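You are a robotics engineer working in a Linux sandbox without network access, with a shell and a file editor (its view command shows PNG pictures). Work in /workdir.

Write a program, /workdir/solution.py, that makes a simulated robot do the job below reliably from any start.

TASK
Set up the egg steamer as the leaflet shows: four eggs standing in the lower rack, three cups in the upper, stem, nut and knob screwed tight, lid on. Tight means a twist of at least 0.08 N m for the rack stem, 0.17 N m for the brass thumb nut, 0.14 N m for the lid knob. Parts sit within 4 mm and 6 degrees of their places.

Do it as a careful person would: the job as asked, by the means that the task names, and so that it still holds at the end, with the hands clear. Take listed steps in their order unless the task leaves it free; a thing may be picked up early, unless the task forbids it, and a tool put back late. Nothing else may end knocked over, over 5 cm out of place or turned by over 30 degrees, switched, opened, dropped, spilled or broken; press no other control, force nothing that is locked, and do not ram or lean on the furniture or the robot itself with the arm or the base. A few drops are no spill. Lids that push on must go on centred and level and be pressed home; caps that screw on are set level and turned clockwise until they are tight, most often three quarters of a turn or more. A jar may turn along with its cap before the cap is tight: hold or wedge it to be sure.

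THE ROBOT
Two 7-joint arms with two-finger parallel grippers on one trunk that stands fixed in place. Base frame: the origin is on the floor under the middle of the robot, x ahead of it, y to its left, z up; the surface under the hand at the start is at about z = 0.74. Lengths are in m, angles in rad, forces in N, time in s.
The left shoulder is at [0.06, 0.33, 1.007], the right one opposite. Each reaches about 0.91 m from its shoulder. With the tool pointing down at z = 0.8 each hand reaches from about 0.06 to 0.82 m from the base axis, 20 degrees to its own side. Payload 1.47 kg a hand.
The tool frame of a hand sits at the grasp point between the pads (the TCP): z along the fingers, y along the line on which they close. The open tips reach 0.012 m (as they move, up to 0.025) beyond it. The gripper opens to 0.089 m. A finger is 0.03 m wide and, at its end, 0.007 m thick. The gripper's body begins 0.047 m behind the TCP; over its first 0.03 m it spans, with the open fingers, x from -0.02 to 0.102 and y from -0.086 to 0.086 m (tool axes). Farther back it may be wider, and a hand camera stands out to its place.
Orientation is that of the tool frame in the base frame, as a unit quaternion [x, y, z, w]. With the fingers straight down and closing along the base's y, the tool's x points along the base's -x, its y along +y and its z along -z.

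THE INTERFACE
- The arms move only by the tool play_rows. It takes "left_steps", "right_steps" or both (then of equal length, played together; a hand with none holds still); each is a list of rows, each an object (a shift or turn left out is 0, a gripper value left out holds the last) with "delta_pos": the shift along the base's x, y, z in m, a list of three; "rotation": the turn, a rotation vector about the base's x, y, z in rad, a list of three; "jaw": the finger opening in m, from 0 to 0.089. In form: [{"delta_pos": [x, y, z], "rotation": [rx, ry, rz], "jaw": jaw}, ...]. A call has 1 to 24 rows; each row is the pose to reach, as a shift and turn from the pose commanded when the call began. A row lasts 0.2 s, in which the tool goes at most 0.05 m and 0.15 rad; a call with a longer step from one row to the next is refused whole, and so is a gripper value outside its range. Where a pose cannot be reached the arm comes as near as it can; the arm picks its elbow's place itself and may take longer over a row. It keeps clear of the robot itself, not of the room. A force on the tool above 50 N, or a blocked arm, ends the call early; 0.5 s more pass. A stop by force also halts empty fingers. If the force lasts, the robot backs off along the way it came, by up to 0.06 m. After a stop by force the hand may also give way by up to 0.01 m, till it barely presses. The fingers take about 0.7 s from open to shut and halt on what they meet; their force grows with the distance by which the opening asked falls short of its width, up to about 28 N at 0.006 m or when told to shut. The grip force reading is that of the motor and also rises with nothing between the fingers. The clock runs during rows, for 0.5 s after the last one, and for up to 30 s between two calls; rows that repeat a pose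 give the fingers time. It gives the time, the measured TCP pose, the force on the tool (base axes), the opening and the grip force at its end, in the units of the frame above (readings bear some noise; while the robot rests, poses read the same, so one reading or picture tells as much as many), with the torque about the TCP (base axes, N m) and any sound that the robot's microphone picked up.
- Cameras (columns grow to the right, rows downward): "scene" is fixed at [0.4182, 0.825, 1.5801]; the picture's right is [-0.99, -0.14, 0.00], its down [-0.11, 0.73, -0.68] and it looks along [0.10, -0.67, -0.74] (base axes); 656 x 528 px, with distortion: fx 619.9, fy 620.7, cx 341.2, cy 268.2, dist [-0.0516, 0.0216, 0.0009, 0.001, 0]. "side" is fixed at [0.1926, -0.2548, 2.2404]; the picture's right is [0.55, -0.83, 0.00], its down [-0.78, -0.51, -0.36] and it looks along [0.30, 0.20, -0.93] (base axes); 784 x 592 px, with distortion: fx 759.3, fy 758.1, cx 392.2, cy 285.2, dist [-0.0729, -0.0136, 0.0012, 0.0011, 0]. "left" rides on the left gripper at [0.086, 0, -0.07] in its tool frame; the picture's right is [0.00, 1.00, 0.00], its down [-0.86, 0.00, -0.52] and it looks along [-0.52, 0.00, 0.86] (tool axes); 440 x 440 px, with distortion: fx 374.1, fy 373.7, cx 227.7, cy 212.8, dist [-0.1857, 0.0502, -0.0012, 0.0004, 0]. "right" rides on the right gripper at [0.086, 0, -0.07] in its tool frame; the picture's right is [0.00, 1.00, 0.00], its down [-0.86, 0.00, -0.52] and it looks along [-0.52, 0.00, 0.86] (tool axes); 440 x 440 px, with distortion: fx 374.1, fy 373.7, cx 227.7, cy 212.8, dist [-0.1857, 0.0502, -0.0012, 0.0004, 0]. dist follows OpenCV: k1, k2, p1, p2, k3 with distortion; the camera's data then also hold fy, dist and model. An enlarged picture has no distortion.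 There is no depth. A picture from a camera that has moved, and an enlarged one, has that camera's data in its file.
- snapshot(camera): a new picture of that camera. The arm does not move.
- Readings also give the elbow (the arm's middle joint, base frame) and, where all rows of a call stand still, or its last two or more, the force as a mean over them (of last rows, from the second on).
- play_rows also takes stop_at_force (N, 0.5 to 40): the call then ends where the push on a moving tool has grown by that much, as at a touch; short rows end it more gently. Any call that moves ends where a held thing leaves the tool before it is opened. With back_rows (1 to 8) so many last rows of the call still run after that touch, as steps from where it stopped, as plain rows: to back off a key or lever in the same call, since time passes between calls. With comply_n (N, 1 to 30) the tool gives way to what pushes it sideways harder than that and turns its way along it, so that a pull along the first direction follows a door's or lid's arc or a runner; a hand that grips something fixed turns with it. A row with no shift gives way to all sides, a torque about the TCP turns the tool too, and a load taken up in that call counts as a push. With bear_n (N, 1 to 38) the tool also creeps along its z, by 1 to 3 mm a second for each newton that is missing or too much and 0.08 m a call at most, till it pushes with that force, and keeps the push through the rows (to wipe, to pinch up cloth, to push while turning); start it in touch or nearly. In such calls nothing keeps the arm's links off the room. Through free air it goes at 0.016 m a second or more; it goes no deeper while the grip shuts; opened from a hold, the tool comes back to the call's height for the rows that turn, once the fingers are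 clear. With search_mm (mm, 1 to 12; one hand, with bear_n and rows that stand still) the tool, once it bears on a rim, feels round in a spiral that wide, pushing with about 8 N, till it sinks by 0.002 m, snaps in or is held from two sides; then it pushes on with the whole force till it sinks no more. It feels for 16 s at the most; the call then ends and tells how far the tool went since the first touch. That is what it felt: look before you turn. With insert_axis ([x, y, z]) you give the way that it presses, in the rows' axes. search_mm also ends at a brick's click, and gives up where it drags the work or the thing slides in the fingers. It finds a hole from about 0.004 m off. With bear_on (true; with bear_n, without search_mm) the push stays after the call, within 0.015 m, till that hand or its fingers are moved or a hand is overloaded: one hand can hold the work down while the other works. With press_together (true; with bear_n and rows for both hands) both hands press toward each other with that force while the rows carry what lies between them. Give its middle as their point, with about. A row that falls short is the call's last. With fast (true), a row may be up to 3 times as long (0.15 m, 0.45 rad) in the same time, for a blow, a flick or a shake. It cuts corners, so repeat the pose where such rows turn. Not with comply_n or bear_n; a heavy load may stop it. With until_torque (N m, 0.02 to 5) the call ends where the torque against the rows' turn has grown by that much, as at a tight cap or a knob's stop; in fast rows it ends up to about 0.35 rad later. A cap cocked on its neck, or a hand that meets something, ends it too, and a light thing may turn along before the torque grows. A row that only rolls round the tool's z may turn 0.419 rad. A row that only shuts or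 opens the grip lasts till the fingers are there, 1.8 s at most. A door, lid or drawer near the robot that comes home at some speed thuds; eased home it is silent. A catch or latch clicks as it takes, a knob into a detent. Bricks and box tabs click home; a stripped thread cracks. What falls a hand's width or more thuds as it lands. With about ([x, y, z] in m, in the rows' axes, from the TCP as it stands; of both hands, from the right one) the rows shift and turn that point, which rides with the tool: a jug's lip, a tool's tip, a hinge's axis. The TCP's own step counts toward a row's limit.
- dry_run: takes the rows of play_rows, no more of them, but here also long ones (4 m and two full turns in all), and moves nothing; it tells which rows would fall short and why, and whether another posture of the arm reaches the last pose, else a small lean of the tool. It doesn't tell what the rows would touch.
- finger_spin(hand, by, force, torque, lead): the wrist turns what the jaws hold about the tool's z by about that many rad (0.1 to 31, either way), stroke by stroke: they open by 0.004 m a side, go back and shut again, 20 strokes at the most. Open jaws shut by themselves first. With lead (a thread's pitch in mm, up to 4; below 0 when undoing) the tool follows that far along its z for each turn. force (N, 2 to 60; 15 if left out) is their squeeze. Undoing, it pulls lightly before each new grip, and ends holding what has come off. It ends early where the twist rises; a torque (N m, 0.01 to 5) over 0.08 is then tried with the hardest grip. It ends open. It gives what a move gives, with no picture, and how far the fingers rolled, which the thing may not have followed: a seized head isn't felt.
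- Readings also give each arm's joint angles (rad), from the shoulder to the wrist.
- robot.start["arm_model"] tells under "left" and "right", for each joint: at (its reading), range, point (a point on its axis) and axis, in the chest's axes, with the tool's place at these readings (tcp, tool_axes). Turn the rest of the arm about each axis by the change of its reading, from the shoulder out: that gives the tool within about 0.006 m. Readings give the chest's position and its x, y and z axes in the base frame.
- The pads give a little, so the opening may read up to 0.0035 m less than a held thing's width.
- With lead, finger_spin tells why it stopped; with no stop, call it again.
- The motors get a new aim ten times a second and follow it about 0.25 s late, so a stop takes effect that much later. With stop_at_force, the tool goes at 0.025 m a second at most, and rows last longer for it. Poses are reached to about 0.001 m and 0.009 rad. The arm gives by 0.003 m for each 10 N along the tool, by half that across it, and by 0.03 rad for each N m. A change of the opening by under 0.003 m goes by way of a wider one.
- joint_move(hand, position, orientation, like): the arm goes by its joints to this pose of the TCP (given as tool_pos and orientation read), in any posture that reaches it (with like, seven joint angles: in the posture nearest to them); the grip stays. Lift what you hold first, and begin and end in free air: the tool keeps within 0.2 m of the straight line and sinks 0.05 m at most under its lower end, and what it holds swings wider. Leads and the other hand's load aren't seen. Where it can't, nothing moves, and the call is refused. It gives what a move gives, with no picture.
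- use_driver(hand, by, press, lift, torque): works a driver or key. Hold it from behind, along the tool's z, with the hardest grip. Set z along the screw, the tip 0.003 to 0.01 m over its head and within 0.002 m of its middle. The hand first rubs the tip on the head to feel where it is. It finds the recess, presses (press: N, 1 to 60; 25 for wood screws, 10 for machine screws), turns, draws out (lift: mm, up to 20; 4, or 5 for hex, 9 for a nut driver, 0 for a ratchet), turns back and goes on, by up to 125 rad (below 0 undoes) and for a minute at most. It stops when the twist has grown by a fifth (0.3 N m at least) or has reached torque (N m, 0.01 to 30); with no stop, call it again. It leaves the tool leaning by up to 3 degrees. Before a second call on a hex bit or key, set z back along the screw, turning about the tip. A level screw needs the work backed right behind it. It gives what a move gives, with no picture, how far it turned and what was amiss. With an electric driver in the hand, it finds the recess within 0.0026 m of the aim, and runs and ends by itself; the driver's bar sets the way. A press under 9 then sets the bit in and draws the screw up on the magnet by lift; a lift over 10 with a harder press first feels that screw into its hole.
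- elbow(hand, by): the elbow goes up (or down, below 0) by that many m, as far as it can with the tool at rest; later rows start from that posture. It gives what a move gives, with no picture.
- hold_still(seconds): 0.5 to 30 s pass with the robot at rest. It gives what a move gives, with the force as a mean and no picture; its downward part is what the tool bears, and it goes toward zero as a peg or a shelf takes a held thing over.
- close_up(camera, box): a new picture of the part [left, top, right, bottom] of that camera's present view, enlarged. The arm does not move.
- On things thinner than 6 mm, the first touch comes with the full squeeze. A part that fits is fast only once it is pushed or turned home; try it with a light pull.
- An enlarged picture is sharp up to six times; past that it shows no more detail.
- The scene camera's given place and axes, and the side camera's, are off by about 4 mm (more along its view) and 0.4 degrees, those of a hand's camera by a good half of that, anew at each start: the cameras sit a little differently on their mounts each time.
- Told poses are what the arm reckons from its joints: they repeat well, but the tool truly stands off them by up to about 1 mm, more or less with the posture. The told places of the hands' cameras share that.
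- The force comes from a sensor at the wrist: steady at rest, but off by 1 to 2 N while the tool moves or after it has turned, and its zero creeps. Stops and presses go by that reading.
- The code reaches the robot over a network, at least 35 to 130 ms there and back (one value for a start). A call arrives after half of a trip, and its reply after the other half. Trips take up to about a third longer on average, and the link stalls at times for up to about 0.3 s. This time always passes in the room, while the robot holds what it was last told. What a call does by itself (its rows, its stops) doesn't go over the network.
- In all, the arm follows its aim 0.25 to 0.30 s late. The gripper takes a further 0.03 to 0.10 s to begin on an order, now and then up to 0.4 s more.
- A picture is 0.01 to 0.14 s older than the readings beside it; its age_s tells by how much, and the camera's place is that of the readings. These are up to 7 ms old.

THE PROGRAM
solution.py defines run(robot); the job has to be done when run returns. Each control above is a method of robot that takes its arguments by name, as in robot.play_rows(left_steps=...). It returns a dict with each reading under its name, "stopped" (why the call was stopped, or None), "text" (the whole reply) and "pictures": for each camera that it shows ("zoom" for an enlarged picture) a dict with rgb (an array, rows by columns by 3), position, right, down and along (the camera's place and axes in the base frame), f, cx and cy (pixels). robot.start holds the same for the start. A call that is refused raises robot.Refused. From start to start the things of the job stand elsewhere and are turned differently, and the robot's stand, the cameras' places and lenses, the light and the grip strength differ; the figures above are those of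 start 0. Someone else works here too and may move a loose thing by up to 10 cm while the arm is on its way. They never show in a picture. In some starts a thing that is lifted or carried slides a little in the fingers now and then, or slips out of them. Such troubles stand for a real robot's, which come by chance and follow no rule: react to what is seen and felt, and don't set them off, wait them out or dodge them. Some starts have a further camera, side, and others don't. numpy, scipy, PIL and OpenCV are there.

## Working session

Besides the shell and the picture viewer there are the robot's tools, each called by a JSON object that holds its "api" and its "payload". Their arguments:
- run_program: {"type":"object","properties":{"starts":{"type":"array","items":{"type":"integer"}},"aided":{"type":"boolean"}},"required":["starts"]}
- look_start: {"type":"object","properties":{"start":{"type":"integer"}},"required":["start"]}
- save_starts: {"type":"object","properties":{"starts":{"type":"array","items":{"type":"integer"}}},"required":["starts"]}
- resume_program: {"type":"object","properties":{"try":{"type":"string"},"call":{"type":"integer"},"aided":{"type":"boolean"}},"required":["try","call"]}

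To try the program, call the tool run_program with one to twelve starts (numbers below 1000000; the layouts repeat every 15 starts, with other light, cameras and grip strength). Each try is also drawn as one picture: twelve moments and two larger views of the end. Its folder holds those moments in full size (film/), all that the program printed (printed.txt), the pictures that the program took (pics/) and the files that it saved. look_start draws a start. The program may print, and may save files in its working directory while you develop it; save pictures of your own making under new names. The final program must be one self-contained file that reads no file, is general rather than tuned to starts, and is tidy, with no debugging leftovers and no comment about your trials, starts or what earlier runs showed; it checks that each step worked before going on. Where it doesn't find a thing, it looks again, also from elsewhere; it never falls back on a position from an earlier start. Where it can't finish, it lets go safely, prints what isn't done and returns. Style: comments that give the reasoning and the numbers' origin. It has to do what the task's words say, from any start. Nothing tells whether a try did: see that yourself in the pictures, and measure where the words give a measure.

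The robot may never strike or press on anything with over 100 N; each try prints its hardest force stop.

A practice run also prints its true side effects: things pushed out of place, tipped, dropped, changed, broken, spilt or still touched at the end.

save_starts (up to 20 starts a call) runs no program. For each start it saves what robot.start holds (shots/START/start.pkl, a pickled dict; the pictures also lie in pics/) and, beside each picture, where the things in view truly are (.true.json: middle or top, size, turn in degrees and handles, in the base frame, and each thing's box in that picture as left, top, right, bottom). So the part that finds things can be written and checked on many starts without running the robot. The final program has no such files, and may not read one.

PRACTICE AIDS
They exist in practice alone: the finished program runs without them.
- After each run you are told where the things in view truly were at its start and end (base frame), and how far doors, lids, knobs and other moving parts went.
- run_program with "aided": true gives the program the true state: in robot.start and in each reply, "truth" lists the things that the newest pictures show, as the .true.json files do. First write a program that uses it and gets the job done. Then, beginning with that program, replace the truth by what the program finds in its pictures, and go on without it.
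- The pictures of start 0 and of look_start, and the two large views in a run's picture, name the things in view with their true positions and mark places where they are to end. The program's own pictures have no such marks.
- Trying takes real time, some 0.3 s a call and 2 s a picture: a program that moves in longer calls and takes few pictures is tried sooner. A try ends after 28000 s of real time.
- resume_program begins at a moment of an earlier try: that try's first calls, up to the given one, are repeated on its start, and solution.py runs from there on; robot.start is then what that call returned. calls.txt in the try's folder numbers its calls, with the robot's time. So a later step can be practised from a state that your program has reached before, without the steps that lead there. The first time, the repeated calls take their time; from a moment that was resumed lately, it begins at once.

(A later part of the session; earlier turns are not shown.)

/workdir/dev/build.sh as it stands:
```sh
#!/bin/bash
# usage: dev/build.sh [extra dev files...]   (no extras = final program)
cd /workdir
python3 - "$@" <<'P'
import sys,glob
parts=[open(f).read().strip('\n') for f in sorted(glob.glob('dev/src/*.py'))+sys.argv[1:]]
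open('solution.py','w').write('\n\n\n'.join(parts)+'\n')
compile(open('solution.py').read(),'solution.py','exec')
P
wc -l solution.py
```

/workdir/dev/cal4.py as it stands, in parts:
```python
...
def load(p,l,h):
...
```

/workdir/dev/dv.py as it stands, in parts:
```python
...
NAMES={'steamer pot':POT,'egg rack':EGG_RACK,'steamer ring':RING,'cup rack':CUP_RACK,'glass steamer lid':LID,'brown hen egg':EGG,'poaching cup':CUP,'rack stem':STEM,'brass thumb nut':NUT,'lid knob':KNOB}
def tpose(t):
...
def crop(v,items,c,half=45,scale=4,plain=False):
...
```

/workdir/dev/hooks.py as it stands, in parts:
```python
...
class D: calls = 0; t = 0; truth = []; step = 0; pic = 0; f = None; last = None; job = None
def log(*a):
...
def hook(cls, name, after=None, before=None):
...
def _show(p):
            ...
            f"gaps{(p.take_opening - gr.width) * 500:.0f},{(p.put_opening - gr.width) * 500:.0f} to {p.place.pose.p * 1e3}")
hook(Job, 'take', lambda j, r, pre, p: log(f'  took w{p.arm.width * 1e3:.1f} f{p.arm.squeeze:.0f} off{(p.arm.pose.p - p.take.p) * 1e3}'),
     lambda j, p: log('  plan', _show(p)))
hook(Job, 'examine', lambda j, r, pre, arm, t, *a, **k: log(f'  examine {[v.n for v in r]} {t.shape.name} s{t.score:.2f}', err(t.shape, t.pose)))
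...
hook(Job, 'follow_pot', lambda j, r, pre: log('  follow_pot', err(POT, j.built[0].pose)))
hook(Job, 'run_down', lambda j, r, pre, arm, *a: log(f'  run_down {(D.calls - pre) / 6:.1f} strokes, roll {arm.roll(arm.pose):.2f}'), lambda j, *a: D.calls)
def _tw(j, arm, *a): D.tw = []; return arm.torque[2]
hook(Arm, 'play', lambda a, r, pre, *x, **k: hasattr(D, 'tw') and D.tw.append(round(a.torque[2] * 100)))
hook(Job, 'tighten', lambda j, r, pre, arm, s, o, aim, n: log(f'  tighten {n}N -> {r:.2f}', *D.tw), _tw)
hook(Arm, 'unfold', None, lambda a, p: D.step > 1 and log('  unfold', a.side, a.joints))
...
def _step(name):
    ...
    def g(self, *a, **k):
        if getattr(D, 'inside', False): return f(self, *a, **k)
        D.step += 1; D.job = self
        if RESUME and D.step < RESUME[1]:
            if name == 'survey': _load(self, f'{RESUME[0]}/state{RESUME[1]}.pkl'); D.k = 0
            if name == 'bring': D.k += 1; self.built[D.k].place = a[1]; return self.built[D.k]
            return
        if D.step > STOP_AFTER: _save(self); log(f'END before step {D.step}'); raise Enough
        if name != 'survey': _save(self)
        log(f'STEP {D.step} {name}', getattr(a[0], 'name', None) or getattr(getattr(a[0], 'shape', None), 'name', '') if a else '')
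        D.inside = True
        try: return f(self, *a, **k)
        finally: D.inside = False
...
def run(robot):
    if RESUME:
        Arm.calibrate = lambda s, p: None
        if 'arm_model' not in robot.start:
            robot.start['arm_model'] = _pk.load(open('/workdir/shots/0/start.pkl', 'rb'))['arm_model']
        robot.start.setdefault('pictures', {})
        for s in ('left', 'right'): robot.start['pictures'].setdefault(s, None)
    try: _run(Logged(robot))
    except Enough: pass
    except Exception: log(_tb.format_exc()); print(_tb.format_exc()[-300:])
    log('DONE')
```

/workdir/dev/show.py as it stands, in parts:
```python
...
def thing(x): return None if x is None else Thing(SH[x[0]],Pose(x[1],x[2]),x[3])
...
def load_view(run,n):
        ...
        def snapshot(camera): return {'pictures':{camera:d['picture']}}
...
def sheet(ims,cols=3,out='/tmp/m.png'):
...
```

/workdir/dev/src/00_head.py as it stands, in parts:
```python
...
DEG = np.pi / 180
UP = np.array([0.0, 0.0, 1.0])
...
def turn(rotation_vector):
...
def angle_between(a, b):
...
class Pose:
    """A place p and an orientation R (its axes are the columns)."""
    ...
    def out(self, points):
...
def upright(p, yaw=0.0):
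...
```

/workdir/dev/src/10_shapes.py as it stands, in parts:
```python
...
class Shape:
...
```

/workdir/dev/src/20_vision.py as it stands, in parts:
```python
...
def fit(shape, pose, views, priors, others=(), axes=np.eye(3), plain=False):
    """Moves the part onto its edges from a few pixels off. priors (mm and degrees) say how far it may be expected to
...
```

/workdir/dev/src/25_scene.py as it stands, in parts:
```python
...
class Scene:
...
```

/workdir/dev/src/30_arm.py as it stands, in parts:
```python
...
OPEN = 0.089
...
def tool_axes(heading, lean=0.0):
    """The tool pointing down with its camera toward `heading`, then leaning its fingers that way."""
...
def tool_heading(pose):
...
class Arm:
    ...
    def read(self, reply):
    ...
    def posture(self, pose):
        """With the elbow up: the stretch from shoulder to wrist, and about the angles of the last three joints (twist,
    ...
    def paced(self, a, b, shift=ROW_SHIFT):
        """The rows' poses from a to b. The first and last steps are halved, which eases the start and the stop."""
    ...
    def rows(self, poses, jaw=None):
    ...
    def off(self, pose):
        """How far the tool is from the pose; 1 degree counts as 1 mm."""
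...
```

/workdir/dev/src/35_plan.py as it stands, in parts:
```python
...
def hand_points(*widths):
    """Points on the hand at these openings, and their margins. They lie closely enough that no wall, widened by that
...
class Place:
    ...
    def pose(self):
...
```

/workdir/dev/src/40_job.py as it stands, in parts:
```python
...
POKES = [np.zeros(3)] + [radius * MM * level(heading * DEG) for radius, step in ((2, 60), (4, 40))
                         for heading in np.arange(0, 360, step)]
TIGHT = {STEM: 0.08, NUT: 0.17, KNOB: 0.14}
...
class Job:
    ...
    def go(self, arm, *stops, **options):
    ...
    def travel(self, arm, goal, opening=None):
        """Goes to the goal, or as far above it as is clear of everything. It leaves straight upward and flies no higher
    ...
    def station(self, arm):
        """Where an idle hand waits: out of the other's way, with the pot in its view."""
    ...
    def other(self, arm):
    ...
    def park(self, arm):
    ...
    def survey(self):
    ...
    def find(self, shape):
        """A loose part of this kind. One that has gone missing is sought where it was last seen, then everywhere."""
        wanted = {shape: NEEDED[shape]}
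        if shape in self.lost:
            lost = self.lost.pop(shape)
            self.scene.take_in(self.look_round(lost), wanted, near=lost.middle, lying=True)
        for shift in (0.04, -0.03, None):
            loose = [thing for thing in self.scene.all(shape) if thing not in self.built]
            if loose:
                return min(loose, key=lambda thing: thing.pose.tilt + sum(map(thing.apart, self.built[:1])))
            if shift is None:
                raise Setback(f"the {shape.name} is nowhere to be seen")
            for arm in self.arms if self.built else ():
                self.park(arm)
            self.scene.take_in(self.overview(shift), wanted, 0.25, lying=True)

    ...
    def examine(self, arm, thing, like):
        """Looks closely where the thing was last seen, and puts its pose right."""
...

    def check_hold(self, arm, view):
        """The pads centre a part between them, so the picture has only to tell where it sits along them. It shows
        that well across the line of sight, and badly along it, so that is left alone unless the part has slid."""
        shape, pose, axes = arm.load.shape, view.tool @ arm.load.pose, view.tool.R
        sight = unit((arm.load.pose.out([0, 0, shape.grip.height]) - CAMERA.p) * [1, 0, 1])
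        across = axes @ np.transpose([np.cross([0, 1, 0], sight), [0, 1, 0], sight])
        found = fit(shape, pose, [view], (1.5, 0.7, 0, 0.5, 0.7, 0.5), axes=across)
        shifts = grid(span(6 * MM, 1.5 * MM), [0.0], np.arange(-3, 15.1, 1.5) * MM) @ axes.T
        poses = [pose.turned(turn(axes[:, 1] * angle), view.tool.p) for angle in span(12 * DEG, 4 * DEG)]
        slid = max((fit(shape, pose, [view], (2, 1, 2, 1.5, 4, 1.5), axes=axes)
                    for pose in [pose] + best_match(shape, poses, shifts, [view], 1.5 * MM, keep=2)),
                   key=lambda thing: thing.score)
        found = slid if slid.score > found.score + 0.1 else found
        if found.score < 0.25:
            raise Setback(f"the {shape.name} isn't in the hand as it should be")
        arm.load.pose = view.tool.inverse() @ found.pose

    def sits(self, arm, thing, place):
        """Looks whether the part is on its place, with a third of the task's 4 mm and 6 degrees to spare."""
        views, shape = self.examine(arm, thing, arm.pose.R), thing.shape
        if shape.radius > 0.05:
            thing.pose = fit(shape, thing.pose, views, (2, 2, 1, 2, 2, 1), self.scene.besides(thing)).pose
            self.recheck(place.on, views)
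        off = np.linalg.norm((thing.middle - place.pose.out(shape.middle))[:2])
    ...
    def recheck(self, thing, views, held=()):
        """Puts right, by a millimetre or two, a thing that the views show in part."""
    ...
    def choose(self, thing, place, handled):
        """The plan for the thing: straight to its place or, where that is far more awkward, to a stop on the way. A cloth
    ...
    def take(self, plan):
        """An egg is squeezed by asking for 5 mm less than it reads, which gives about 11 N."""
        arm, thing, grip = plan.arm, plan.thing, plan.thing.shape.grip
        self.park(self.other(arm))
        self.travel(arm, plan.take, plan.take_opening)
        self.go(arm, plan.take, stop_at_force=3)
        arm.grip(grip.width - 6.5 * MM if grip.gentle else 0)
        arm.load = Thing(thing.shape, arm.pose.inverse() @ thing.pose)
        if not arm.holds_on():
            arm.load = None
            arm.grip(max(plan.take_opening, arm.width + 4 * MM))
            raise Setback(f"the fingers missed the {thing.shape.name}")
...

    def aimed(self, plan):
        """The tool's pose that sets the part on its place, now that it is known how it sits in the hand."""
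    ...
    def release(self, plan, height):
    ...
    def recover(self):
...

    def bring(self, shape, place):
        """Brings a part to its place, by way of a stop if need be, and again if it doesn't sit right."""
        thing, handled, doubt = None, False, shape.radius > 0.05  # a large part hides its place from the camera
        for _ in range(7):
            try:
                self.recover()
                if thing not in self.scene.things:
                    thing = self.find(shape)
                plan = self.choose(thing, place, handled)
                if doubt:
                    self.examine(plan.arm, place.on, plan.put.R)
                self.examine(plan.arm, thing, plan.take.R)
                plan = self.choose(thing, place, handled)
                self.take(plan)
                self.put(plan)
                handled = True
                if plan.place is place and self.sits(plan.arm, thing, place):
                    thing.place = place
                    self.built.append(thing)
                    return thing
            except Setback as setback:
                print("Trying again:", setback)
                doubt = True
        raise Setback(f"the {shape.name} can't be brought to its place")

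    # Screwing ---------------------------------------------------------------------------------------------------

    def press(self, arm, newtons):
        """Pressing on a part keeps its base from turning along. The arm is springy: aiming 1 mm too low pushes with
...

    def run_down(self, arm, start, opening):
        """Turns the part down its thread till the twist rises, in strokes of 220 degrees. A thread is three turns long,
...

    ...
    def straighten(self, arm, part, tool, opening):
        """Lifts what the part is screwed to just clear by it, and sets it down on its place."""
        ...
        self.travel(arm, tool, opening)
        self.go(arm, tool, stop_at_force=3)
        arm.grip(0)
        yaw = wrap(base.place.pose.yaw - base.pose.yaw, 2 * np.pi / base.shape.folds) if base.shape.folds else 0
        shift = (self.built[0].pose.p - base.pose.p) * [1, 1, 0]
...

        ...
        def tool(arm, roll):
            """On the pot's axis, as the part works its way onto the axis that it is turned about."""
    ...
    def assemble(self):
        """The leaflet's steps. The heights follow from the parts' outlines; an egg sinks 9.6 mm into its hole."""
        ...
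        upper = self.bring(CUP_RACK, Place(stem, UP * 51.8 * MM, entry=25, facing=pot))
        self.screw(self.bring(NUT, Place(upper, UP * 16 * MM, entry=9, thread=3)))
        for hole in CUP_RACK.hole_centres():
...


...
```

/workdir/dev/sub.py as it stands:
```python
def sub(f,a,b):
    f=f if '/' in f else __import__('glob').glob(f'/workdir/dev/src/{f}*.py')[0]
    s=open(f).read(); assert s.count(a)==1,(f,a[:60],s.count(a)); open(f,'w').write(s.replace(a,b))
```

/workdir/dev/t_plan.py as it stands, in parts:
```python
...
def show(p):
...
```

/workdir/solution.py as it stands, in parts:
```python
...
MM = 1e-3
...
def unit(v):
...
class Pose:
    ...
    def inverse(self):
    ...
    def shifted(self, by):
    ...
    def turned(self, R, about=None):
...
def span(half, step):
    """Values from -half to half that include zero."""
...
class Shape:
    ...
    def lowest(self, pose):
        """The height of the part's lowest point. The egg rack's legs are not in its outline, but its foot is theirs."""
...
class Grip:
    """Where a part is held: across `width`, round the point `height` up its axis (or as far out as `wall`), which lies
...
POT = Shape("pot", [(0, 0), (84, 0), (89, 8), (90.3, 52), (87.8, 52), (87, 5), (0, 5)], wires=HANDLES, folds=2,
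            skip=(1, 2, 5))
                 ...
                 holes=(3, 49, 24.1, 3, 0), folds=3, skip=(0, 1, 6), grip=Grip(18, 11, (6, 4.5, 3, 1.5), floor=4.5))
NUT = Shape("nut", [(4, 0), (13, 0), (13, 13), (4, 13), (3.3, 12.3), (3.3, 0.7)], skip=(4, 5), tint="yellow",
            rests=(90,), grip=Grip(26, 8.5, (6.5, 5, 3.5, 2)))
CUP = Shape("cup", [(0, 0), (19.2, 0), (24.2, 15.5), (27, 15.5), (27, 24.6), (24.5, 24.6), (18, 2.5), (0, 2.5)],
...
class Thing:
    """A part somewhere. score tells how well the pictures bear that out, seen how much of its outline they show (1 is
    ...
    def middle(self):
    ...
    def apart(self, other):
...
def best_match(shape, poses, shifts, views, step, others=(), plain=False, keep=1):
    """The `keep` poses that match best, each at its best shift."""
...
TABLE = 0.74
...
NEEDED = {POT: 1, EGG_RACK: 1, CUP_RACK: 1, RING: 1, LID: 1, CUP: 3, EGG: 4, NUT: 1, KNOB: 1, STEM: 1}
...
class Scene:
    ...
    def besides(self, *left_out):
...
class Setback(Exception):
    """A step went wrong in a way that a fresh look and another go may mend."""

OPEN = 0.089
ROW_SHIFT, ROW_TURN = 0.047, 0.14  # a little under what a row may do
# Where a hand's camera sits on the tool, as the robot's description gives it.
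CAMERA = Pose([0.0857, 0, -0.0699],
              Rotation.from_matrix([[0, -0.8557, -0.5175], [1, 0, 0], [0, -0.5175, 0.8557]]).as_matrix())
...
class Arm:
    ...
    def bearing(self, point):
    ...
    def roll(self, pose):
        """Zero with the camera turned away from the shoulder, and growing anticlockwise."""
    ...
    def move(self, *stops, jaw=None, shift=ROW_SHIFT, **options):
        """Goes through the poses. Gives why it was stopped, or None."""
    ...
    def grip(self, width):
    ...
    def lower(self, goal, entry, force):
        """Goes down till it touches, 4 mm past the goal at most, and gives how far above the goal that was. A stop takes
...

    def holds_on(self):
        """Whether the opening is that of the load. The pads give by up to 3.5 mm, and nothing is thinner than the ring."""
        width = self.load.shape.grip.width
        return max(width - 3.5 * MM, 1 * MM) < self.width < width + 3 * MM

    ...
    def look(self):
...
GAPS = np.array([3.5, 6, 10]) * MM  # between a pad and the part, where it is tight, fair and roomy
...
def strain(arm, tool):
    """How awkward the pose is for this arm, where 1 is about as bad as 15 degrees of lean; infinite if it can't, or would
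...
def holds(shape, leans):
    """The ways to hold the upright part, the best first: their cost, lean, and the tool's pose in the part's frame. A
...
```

View /tmp/m.png

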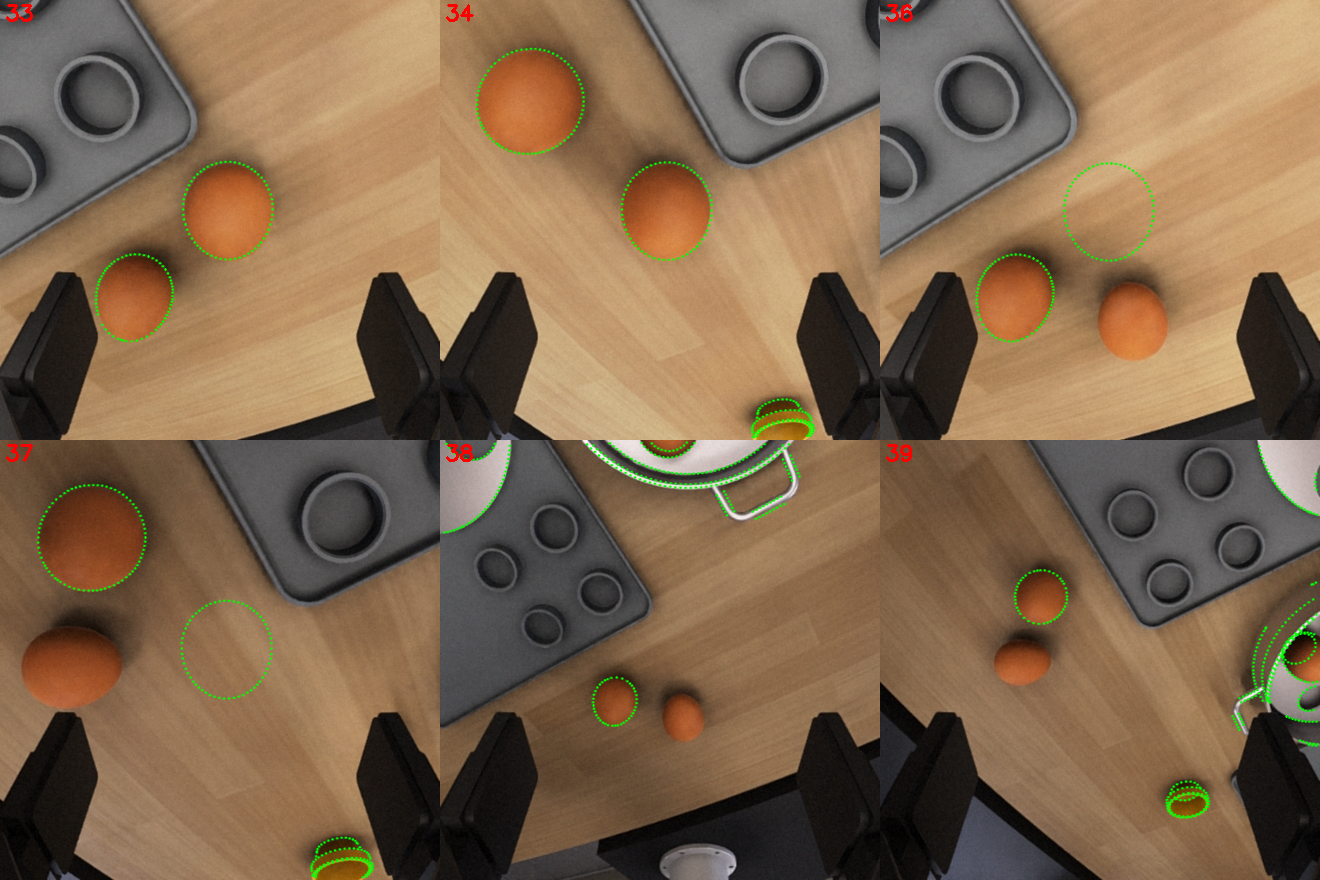

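```bash
cd /workdir && cat > /tmp/a.py <<'E'
__name__='x'
exec(open('/workdir/dev/show.py').read())
def job_of(run,k):
    d=pickle.load(open(f'/workdir/runs/{run}/state{k}.pkl','rb')); j=Job.__new__(Job); s=j.scene=Scene()
    s.things=[thing(x) for x in d['things']]; s.clutter,s.known=d['clutter'],d['known']; j.built=[s.things[k] for k in d['built']]; return j
j=job_of('018_start17',5); v=load_view('018_start17',26); a=v.arm; goal=v.tool
a.pose=j.station(a); a.elbow=a.shoulder
def play(rows,**o):
    p0=a.pose
    for r in rows:
        p=Pose(p0.p+r['delta_pos'],turn(r['rotation'])@p0.R); print(p.p*1e3,'h%.0f l%.0f'%(np.degrees(tool_heading(p)),np.degrees(angle_between(p.axis,-UP))),'low %.0f'%(p.out(hand_points(OPEN)[0])[:,2].min()*1e3), np.round(a.posture(p),2))
    a.pose=p; print('--'); return {'stopped':None}
a.play=play
j.travel(a,goal,OPEN)
E
python3 /tmp/a.py
```

```text
[498.95 322.6  995.35] h106 l24 low 978 [0.4  0.47 1.12 1.38]
[496.86 307.8  986.05] h98 l23 low 969 [0.41 0.44 1.14 1.31]
[494.77 293.   976.75] h90 l21 low 960 [0.41 0.4  1.15 1.25]
[492.67 278.2  967.45] h83 l20 low 951 [0.42 0.36 1.16 1.18]
[490.58 263.4  958.15] h75 l18 low 942 [0.42 0.33 1.17 1.11]
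[488.48 248.6  948.85] h67 l16 low 933 [0.42 0.29 1.16 1.05]
[486.39 233.8  939.55] h59 l15 low 924 [0.43 0.25 1.15 0.98]
[484.3  219.   930.25] h51 l13 low 915 [0.43 0.22 1.13 0.92]
[482.2  204.2  920.95] h44 l12 low 906 [0.43 0.18 1.11 0.85]
[480.11 189.4  911.65] h36 l10 low 897 [0.42 0.15 1.09 0.78]
[478.02 174.6  902.35] h28 l9 low 888 [0.42 0.12 1.05 0.71]
[475.92 159.8  893.05] h20 l7 low 879 [0.42 0.09 1.01 0.64]
[473.83 145.   883.75] h12 l6 low 870 [0.42 0.06 0.97 0.57]
[471.73 130.2  874.45] h4 l4 low 861 [0.41 0.04 0.92 0.49]
[469.64 115.4  865.15] h-3 l2 low 852 [0.41 0.02 0.87 0.41]
[467.55 100.6  855.85] h-11 l1 low 843 [0.41 0.   0.81 0.32]
[466.5  93.2 851.2] h-15 l0 low 839 [0.41 0.01 0.78 0.27]
[466.5  93.2 851.2] h-15 l0 low 839 [0.41 0.01 0.78 0.27]
--
```

```bash
cd /workdir && cat > dev/t_x.py <<'E'
import pickle
def run(robot):
    robot.start['arm_model']=pickle.load(open('/workdir/shots/0/start.pkl','rb'))['arm_model']
    a=Arm(robot,'left'); f=open('dev.log','w')
    goal=Pose([0.4665,0.0932,0.8512],tool_axes(-15*DEG,0))
    print(np.round(a.joints,2),file=f)
    for p in a.paced(a.pose,goal,0.04):
        t=robot.start['t'] if not hasattr(a,'t') else a.t
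        rep=a.play(a.rows([p])); a.t=rep['t']
        print(f"{a.t-t:.2f}",np.round(a.joints,2),np.round(a.pose.p*1e3),round(a.off(p)*1e3,1),rep.get('heard'),file=f)
    print([(x['centre'],x['tilt']) for x in a.robot.snapshot(camera='left')['truth'] if 'hen' in x['name']],file=f)
E
dev/build.sh dev/t_x.py
```

```text
1597 solution.py
```

{"api": "resume_program", "payload": {"try": "runs/018_start17", "call": 118, "aided": true}}

```text
start 17: the program ran to its end; ended at 267 s after 18 calls; force stops 0; side effects: st egg1 broken; picture: runs/019_start17/film.png
truly, at the start (base frame, m): steamer pot middle [0.629, -0.028, 0.766], turned -90.0 degrees; egg rack middle [0.576, 0.328, 0.769], turned -90.0 degrees; steamer ring middle [0.718, -0.237, 0.783], turned -90.0 degrees; cup rack middle [0.724, 0.192, 0.752], turned -90.0 degrees; glass steamer lid middle [0.583, -0.362, 0.765], turned -90.0 degrees; brown hen egg middle [0.528, 0.204, 0.775], turned -90.0 degrees; brown hen egg middle [0.46, 0.095, 0.768], turned 99.0 degrees; brown hen egg middle [0.596, 0.204, 0.775], turned -90.0 degrees; brown hen egg middle [0.442, 0.187, 0.768], turned 146.0 degrees; poaching cup middle [0.715, 0.394, 0.756], turned 57.0 degrees; poaching cup middle [0.929, 0.264, 0.752], turned -110.0 degrees; poaching cup middle [0.44, 0.024, 0.752], turned -176.0 degrees; rack stem middle [0.775, -0.405, 0.782], turned -90.0 degrees; brass thumb nut middle [0.77, -0.502, 0.746], turned -151.0 degrees; lid knob middle [0.701, -0.5, 0.753], turned -161.0 degrees; grey lid tray middle [0.65, -0.3, 0.747], turned -90.0 degrees
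truly, at the end (base frame, m): steamer pot middle [0.629, -0.028, 0.766], turned -90.0 degrees; egg rack middle [0.628, -0.028, 0.77], turned -94.0 degrees; steamer ring middle [0.718, -0.237, 0.783], turned -90.0 degrees; cup rack middle [0.724, 0.192, 0.752], turned -90.0 degrees; glass steamer lid middle [0.583, -0.362, 0.765], turned -90.0 degrees; brown hen egg middle [0.528, 0.204, 0.775], turned -90.0 degrees; brown hen egg middle [-8.683, 4.442, -60.02], turned 13.0 degrees; brown hen egg middle [0.596, 0.204, 0.775], turned -90.0 degrees; brown hen egg middle [0.442, 0.187, 0.768], turned 146.0 degrees; poaching cup middle [0.715, 0.394, 0.756], turned 57.0 degrees; poaching cup middle [0.929, 0.264, 0.752], turned -110.0 degrees; poaching cup middle [0.44, 0.024, 0.752], turned -176.0 degrees; rack stem middle [0.628, -0.028, 0.824], turned -57.0 degrees; brass thumb nut middle [0.77, -0.502, 0.746], turned -151.0 degrees; lid knob middle [0.701, -0.5, 0.753], turned -161.0 degrees; grey egg tray middle [0.65, 0.26, 0.748], turned -90.0 degrees
```

```bash
cd /workdir; cat runs/019_start17/dev.log; tail -3 runs/019_start17/calls.txt
```

```text
[-0.21 -0.18  0.01  2.2   0.49  1.1   1.5 ]
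0.80 [-0.2  -0.16  0.02  2.19  0.48  1.12  1.46] [499. 322. 995.] 0.4 None
0.80 [-0.18 -0.13  0.04  2.17  0.44  1.14  1.38] [497. 308. 986.] 0.6 None
0.80 [-0.15 -0.1   0.06  2.15  0.41  1.15  1.31] [494. 293. 976.] 0.6 None
1.00 [-0.13 -0.08  0.08  2.14  0.38  1.16  1.23] [492. 278. 967.] 0.4 None
0.80 [-0.1  -0.04  0.1   2.13  0.34  1.16  1.16] [492. 264. 958.] 1.1 None
0.90 [-0.08 -0.02  0.13  2.13  0.3   1.15  1.09] [488. 248. 948.] 1.0 None
0.80 [-0.05  0.    0.16  2.12  0.26  1.14  1.02] [487. 234. 940.] 0.5 None
0.80 [-0.02  0.02  0.18  2.12  0.22  1.12  0.96] [485. 219. 930.] 0.5 None
0.90 [0.   0.04 0.21 2.12 0.18 1.11 0.88] [482. 204. 920.] 0.6 None
0.70 [0.03 0.06 0.23 2.13 0.15 1.08 0.81] [480. 191. 912.] 1.4 None
0.80 [0.06 0.08 0.26 2.13 0.1  1.04 0.74] [478. 174. 902.] 0.4 None
0.80 [0.08 0.09 0.28 2.14 0.06 1.01 0.68] [476. 160. 893.] 0.6 None
0.80 [0.1  0.11 0.3  2.15 0.03 0.96 0.6 ] [473. 145. 883.] 1.1 None
0.90 [ 0.12  0.13  0.32  2.17 -0.01  0.91  0.52] [473. 130. 874.] 0.9 None
0.80 [ 0.14  0.14  0.34  2.18 -0.04  0.87  0.45] [470. 116. 866.] 0.9 None
0.80 [ 0.16  0.16  0.36  2.2  -0.07  0.8   0.37] [466. 100. 855.] 1.3 crash
0.80 [ 0.17  0.18  0.37  2.2  -0.09  0.78  0.34] [467.  93. 852.] 0.6 None
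[([0.528, 0.204, 0.775], 0), ([-8.683, 4.442, -60.02], 137), ([0.596, 0.204, 0.775], 0), ([0.442, 0.187, 0.768], 0)]
134 266.2 s play_rows
135 267.0 s play_rows
136 267.0 s snapshot
```

```bash
cd /workdir
cat > /tmp/a.py <<'E'
__name__='x'
exec(open('/workdir/dev/show.py').read())
ims=[]
for n in (63,64,65,19):
    v=load_view('018_start0',n); name='brass thumb nut' if n>20 else 'rack stem'
    t=[x for x in v.d['truth'] if x['name']==name][0]; sh=NAMES[name]; print(t)
    pose=v.tool@v.load.pose if v.load else tpose(t)
    f=fit(sh,pose,[v],(1.5,1.5,0,0,0,0)); print(f.score,f.pose.p*1e3)
    h=55 if n>20 else 110
    ims+= [crop(v,[],f.middle,h,440//(2*h)),crop(v,[(sh,f.pose)],f.middle,h,440//(2*h))]
sheet(ims[::2]+ims[1::2],4)
E
python3 /tmp/a.py
```

```text
{'name': 'brass thumb nut', 'centre': [0.538, -0.193, 0.75], 'size': [0.025, 0.026, 0.013], 'yaw': 5.0, 'tilt': 0, 'foot_top_z': [0.744, 0.757]}
0.5897708938248017 [ 538.06 -193.14  743.5 ]
{'name': 'brass thumb nut', 'centre': [0.651, 0.028, 0.903], 'size': [0.025, 0.026, 0.013], 'yaw': 65.0, 'tilt': 0, 'foot_top_z': [0.896, 0.909]}
0.376700914760707 [650.7   28.59 896.41]
{'name': 'brass thumb nut', 'centre': [0.651, 0.029, 0.866], 'size': [0.025, 0.026, 0.013], 'yaw': 64.0, 'tilt': 0, 'foot_top_z': [0.859, 0.872]}
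0.6339056872939659 [650.77  29.29 859.5 ]
{'name': 'rack stem', 'centre': [0.65, 0.03, 0.869], 'size': [0.015, 0.015, 0.077], 'yaw': -61.0, 'tilt': 0, 'foot_top_z': [0.83, 0.907]}
0.618095981400069 [648.97  29.89 830.01]
```

View /tmp/m.png

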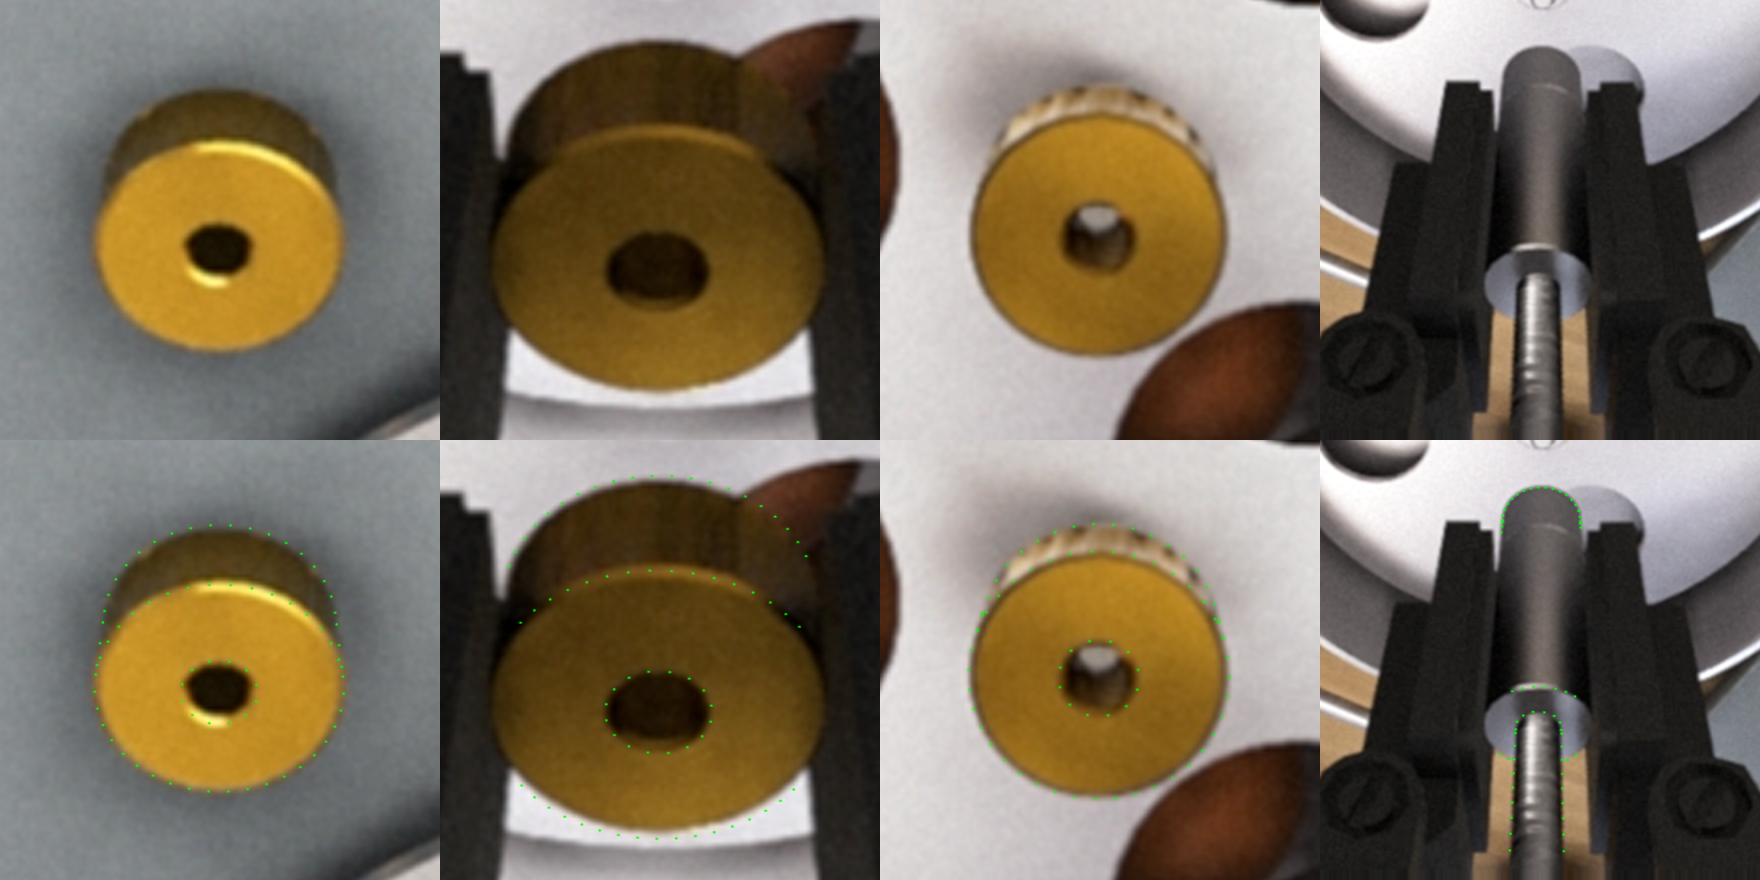

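```bash
cd /workdir && cat > /tmp/a.py <<'E'
__name__='x'
exec(open('/workdir/dev/show.py').read())
V=[load_view('018_start0',n) for n in (63,64,65)]
P=[upright([.538,-.193,.744]),upright([.651,.028,.8965]),upright([.651,.029,.8595])]
res=[]
for r in (12.3,12.5,12.7,12.9):
  for c in (0,0.4,0.8):
    for b in (3.5,3.8,4.1):
      sh=Shape("nut", [(4, 0), (r, c), (r, 13-c/2), (b, 13), (3.3, 12.3), (3.3, 0.7)], skip=(0,4, 5), tint="yellow")
      res.append((np.round([fit(sh,p,[v],(1.5,1.5,0,0,0,0)).score for v,p in zip(V,P)],2),r,c,b))
for x in sorted(res,key=lambda x:-x[0].sum())[:6]: print(x)
E
python3 /tmp/a.py
```

```text
(array([0.75, 0.62, 0.67]), 12.9, 0.8, 3.5)
(array([0.72, 0.66, 0.66]), 12.9, 0.8, 3.8)
(array([0.69, 0.62, 0.64]), 12.9, 0.8, 4.1)
(array([0.68, 0.56, 0.66]), 12.9, 0.4, 3.8)
(array([0.73, 0.58, 0.59]), 12.7, 0.8, 3.5)
(array([0.69, 0.62, 0.59]), 12.7, 0.8, 3.8)
```

```bash
cd /workdir && cat > /tmp/a.py <<'E'
__name__='x'
exec(open('/workdir/dev/show.py').read())
V=[load_view('018_start0',n) for n in (63,64,65)]
P=[upright([.538,-.193,.744]),upright([.651,.028,.8965]),upright([.651,.029,.8595])]
res=[]
for r in (12.8,12.9,13,13.1):
  for c in (0.5,0.8,1.2,1.6):
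    for t in (12.0,12.3,12.6):
      sh=Shape("nut", [(4, 0), (r-c, 0), (r, c), (r, t), (r-13+t, 13), (3.7, 13), (3.3, 12.3), (3.3, 0.7)], skip=(0,1,4,6,7), tint="yellow")
      res.append((np.round([fit(sh,p,[v],(1.5,1.5,0,0,0,0)).score for v,p in zip(V,P)],2),r,c,t))
for x in sorted(res,key=lambda x:-x[0].sum())[:6]: print(x)
E
python3 /tmp/a.py
```

```text
(array([0.73, 0.67, 0.66]), 12.9, 0.8, 12.3)
(array([0.73, 0.66, 0.67]), 12.9, 1.2, 12.6)
(array([0.72, 0.67, 0.67]), 13, 0.8, 12.3)
(array([0.73, 0.66, 0.66]), 12.9, 0.5, 12.3)
(array([0.72, 0.66, 0.67]), 13, 0.8, 12.0)
(array([0.72, 0.65, 0.67]), 12.9, 0.8, 12.6)
```

```bash
cd /workdir && cat > /tmp/edit2.py <<'E'
import sys; sys.path.insert(0,'/workdir/dev')
from sub import sub
sub('12','''NUT = Shape("nut", [(4, 0), (13, 0), (13, 13), (4, 13), (3.3, 12.3), (3.3, 0.7)], skip=(4, 5), tint="yellow",
            rests=(90,), grip=Grip(26, 8.5, (6.5, 5, 3.5, 2)))''','''NUT = Shape("nut", [(4, 0), (12.1, 0), (12.9, 0.8), (12.9, 12.3), (12.2, 13), (3.7, 13), (3.3, 12.3), (3.3, 0.7)],
            skip=(0, 1, 4, 6, 7), tint="yellow", rests=(90,), grip=Grip(26, 8.5, (6.5, 5, 3.5, 2)))''')
sub('30','''

OPEN = 0.089
''','''

class Failure(Exception):
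    """The job can't be finished."""


OPEN = 0.089
''')
s=open('/workdir/dev/src/40_job.py').read()
def replace_def(name, new):
    global s
    a=s.index(f'    def {name}(self'); b=s.find('\n\n    def ',a); c=s.find('\n\n    # ',a); d=s.find('\n\n\n',a)
    b=min(x for x in (b,c,d) if x>0); s=s[:a]+new.strip('\n')+s[b:]
replace_def('check_hold','''
    def check_hold(self, arm, view):
        """The pads centre a part between them, so the picture has only to tell where it sits along them. That shows
        well across the line of sight, and not along it: a small shift is put down to the take, a large one to a slide,
        which goes downward."""
        shape, pose, closing = arm.load.shape, view.tool @ arm.load.pose, view.tool.R[:, 1]

        def fitted(pose, way, priors):
            way = unit(way - (way @ closing) * closing)
            return fit(shape, pose, [view], priors, axes=np.transpose([way, closing, np.cross(way, closing)]))

        across = np.cross(closing, pose.out(UP * shape.grip.height) - view.camera.p)
        found = fitted(pose, across, (1.5, 0.7, 0, 0.5, 0.7, 0.5))
        poses = [pose.turned(turn(closing * angle), view.tool.p) for angle in span(15 * DEG, 3 * DEG)]
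        poses = best_match(shape, poses, -np.arange(0, 20.1, 1.5)[:, None] * MM * UP, [view], 1.5 * MM, keep=3)
        slid = max((fitted(pose, UP, (3, 0.7, 0, 0.7, 3, 0.7)) for pose in poses), key=lambda thing: thing.score)
        if slid.score > found.score + 0.1 or (slid.score > found.score - 0.05 and
                                              pose.out(shape.middle)[2] - slid.middle[2] > 2.5 * MM):
            found = slid
        if found.score < 0.25:
            raise Setback(f"the {shape.name} isn't in the hand as it should be")
        arm.load.pose = view.tool.inverse() @ found.pose
''')
replace_def('take','''
    def clasp(self, arm, shape, opening):
        """Shuts the fingers on a part. An egg gets about 15 N, as 5 mm less is asked than its width reads."""
        arm.grip(shape.grip.width - 6.5 * MM if shape.grip.gentle else 0)
        if not arm.grips(shape):
            arm.grip(max(opening, arm.width + 4 * MM))
            raise Setback(f"the fingers missed the {shape.name}")

    def take(self, plan, wary):
        arm, thing = plan.arm, plan.thing
        self.park(self.other(arm))
        self.travel(arm, plan.take, plan.take_opening)
        found = fit(thing.shape, thing.pose, [arm.look()], (3, 3, 0, 0, 0, 0), self.scene.besides(thing))
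        if wary and (found.score < 0.2 or found.apart(thing) > 4 * MM):
            raise Setback(f"the {thing.shape.name} has moved")
        self.go(arm, plan.take, stop_at_force=3)
        self.clasp(arm, thing.shape, plan.take_opening)
        arm.load = Thing(thing.shape, arm.pose.inverse() @ thing.pose)
        self.scene.things.remove(thing)
''')
replace_def('put','''
    def touch(self, arm, tool, entry, force):
        """Lowers the load from a little above where it may engage. Gives how far above `tool` it came to rest."""
        above = tool.shifted(UP * max(entry + 4 * MM, arm.pose.p[2] - tool.p[2]))
        self.go(arm, Pose([*arm.pose.p[:2], above.p[2]], arm.pose.R), above, shift=0.01)
        height = arm.lower(tool, entry, force)
        if not arm.grips(arm.load.shape):
            raise Setback(f"the {arm.load.shape.name} has slipped")
        return height

    def put(self, plan):
        """Sets the part down by feel. Where it lands on a rim or a stud, it is lifted and tried again a little aside:
        sliding it about would drag the loose racks along."""
        arm, thing, place = plan.arm, plan.thing, plan.place
        self.travel(arm, plan.put.shifted(UP * (place.entry + 0.035)))
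        view = arm.look()
        self.check_hold(arm, view)
        if place.on.shape:
            self.recheck(place.on, [view], [Thing(thing.shape, view.tool @ arm.load.pose)])
        tool, top, sink = self.aimed(plan), place.entry, place.entry - place.thread
        if 0 < sink < 5 * MM:  # heights are only good to a millimetre or two, so feel the stud's top first
            top = self.touch(arm, tool.shifted(6 * MM * tool.R[:, 1]), top, 4)
        enough = top - sink + (min(sink / 2, 3 * MM) or 3 * MM)
        for aside in POKES if sink else POKES[:1]:
            height = self.touch(arm, tool.shifted(aside), top, 2.5 if thing.shape.grip.gentle else 4)
            if enough < height < top - 1.5 * MM:  # on the chamfer, or rubbing
                height = arm.lower(tool.shifted(aside), top, 6)
            if height < enough:
                return self.release(plan, place.pose.p[2] + plan.rest[2] + place.thread)
        raise Setback(f"the {thing.shape.name} doesn't go down")
''')
replace_def('bring','''
    def bring(self, shape, place):
        """Brings a part to its place, by way of a stop if need be, and again if it doesn't sit right."""
        thing, handled, doubt = None, False, False
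        for attempt in range(8):
            try:
                self.recover()
                if thing not in self.scene.things:
                    thing = self.find(shape)
                plan = self.choose(thing, place, handled)
                if doubt or shape.radius > 0.05:  # a large part hides its place from the camera
                    self.examine(plan.arm, place.on, plan.put.R)
                self.examine(plan.arm, thing, plan.take.R)
                plan = self.choose(thing, place, handled)
                self.take(plan, wary=attempt < 4)
                doubt = True
                self.put(plan)
                handled, doubt = True, False
                if plan.place is place and self.sits(plan.arm, thing, place):
                    thing.place = place
                    self.built.append(thing)
                    return thing
            except Setback as setback:
                print("Trying again:", setback)
        raise Failure(f"the {shape.name} can't be brought to its place")
''')
replace_def('run_down','''
    def stroke(self, arm, shape, start, opening, newtons):
        """Turns the part down its thread by 220 degrees, and tells whether it may have met its seat. It runs at under
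        0.03 N m, and the sensor's zero drifts by up to 0.1 as the hand turns."""
        self.go(arm, start)
        self.clasp(arm, shape, opening)
        self.press(arm, newtons)
        stopped = arm.play([{"rotation": [0, 0, -0.16 * k]} for k in range(1, 25)], until_torque=0.12)["stopped"]
        twist = arm.torque[2]
        if not stopped:
            self.press(arm, -newtons)
        arm.grip(opening)
        return stopped or twist - arm.torque[2] > 0.06
''')
replace_def('tighten','''
    def tighten(self, arm, shape, start, opening, newtons):
        """Turns on in steps of 2 degrees, till the twist is half as much again as the task asks or has stopped growing.
        Gives the twist, read against the sensor's zero in the same posture."""
        self.go(arm, start)
        aim, twists = arm.torque[2] + 1.5 * TIGHT[shape], []
        self.clasp(arm, shape, opening)
        self.press(arm, newtons)
        while len(twists) < 30:
            arm.play([{"rotation": [0, 0, -0.04]}])
            twists.append(arm.torque[2])
            if twists[-1] > aim or len(twists) - np.argmax(twists) > 8:
                break
        self.press(arm, -newtons)
        arm.grip(opening)
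        return max(twists) - arm.torque[2]
''')
replace_def('screw','''
    def drive(self, arm, shape, tool, opening):
        """Runs the part down and tightens it. Where the twist stays too low, the base turns along: press harder."""
        self.travel(arm, tool(1.9), opening)
        self.go(arm, tool(1.9), stop_at_force=4)
        newtons = 7
        for _ in range(24):  # twice what the longest thread takes
            if self.stroke(arm, shape, tool(1.9), opening, newtons):
                twist = self.tighten(arm, shape, tool(0.8), opening, newtons)
                if twist > (1.25 if newtons < 12 else 1.1) * TIGHT[shape]:
                    return self.tight.append(shape)
                newtons += 3 * (twist > 0.05)
                if newtons > 16:
                    break
        raise Failure(f"the {shape.name} doesn't get tight")

    def screw(self, part):
        shape, base, pot = part.shape, part.place.on, self.built[0]
        hold, opening = holds(shape, [0.0])[0][2], shape.grip.width + 14 * MM

        def tool(arm, roll):
            """On the pot's axis, as the part works its way onto the axis that it is turned about."""
            return upright([*pot.pose.p[:2], part.place.pose.p[2]], arm.bearing(pot.pose.p) + roll) @ hold

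        arm = min(self.arms, key=lambda arm: strain(arm, tool(arm, 0)) + 0.5 * arm.parked)
        for attempt in range(5):
            try:
                self.park(self.other(arm))
                if shape not in self.tight:
                    if attempt:
                        self.examine(arm, base, tool(arm, 0).R)
                    self.drive(arm, shape, functools.partial(tool, arm), opening)
                sits = self.sits(arm, base, base.place)
                part.pose = part.place.pose
                if sits:
                    return
                self.straighten(arm, part, tool(arm, 0), opening)
            except Setback as setback:
                print("Trying again:", setback)
        raise Failure(f"the {shape.name} can't be screwed on as it should be")
''')
s=s.replace('''raise Setback(f"the {shape.name} is nowhere''','''raise Failure(f"the {shape.name} is nowhere''')
s=s.replace("if not arm.holds_on():\n            arm.load = None\n            return self.lose","if not arm.grips(thing.shape):\n            arm.load = None\n            return self.lose")
s=s.replace('''        self.go(arm, tool, stop_at_force=3)
        arm.grip(0)
''','''        self.go(arm, tool, stop_at_force=3)
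        self.clasp(arm, part.shape, opening)
''')
s=s.replace("entry=9, thread=3","entry=9.5, thread=6.5")
s=s[:s.index('\n\ndef run(robot)')]+'''
    def retire(self):
        """Lets go of whatever is held, on the table if it can, else on what is below it, and takes the hands away."""
        for arm in self.arms:
            for step in (self.set_down, self.give_up_load, self.park):
                try:
                    if arm.load or step == self.park:
                        step(arm)
                except Setback as setback:
                    print("While letting go:", setback)

    def give_up_load(self, arm):
        arm.move(arm.pose.shifted(UP * (TABLE - 0.005 - arm.load.shape.lowest(arm.pose @ arm.load.pose))), shift=2 * MM,
                 stop_at_force=3)
        arm.grip(arm.width + 2 * GAPS[0])
        arm.load = None

    def undone(self):
        missing = {shape: count - sum(thing.shape is shape for thing in self.built) for shape, count in NEEDED.items()}
        return ([f"{count} {shape.name} to be put in place" for shape, count in missing.items() if count and shape is not POT]
                + [f"the {shape.name} to be screwed tight" for shape in TIGHT if shape not in self.tight])


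def run(robot):
    job = Job(robot)
    try:
        job.survey()
        job.assemble()
        print("The steamer is set up.")
    except (Setback, Failure) as failure:
        print(f"Stopped, as {failure}. Not done:", "; ".join(job.undone()) or "the last check")
    job.retire()
'''
open('/workdir/dev/src/40_job.py','w').write(s)
sub('30','''    def holds_on(self):
        """Whether the opening is that of the load. The pads give by up to 3.5 mm, and nothing is thinner than the ring."""
        width = self.load.shape.grip.width
        return max(width - 3.5 * MM, 1 * MM) < self.width < width + 3 * MM''','''    def grips(self, shape):
        """Whether the opening is that of the part. The pads give by up to 3.5 mm, and nothing is thinner than the ring."""
        return max(shape.grip.width - 3.5 * MM, 1 * MM) < self.width < shape.grip.width + 3 * MM''')
H='/workdir/dev/hooks.py'
sub(H,"""hook(Job, 'run_down', lambda j, r, pre, arm, *a: log(f'  run_down {(D.calls - pre) / 6:.1f} strokes, roll {arm.roll(arm.pose):.2f}'), lambda j, *a: D.calls)""",
"""def _str(j, r, pre, arm, *a):
    D.strokes = getattr(D, 'strokes', 0) + 1
    if r: log(f'  stroke {D.strokes} {arm.side} roll {arm.roll(arm.pose):.2f}')
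hook(Job, 'stroke', _str)
hook(Job, 'drive', None, lambda *a: setattr(D, 'strokes', 0))
_fit = fit
def fit(shape, pose, views, priors, *a, **k):
    r = _fit(shape, pose, views, priors, *a, **k)
    if priors == (3, 3, 0, 0, 0, 0): log(f'  last look [{views[0].n}] s{r.score:.2f} seen {r.seen:.2f} {(r.pose.p - pose.p)[:2] * 1e3}')
    return r
hook(Failure, '__init__', lambda s, r, pre, *a: log('FAILURE', *a))""")
sub(H,"lambda j, r, pre, arm, s, o, aim, n: log(","lambda j, r, pre, arm, sh, s, o, n: log(")
sub(H,"hook(Job, 'take', lambda j, r, pre, p: log(","hook(Job, 'take', lambda j, r, pre, p, **k: log(")
sub(H,"lambda j, p: log('  plan', _show(p))","lambda j, p, **k: log('  plan', _show(p))")
sub(H,"if name == 'bring': D.k += 1;","if name == 'screw': self.tight.append(a[0].shape)\n            if name == 'bring': D.k += 1;")
sub(H,"print(_tb.format_exc()[-300:])","print(_tb.format_exc()[-200:])")
E
python3 /tmp/edit2.py && dev/build.sh dev/hooks.py && python3 -m pyflakes solution.py 2>/dev/null | head
```

```text
1779 solution.py
```

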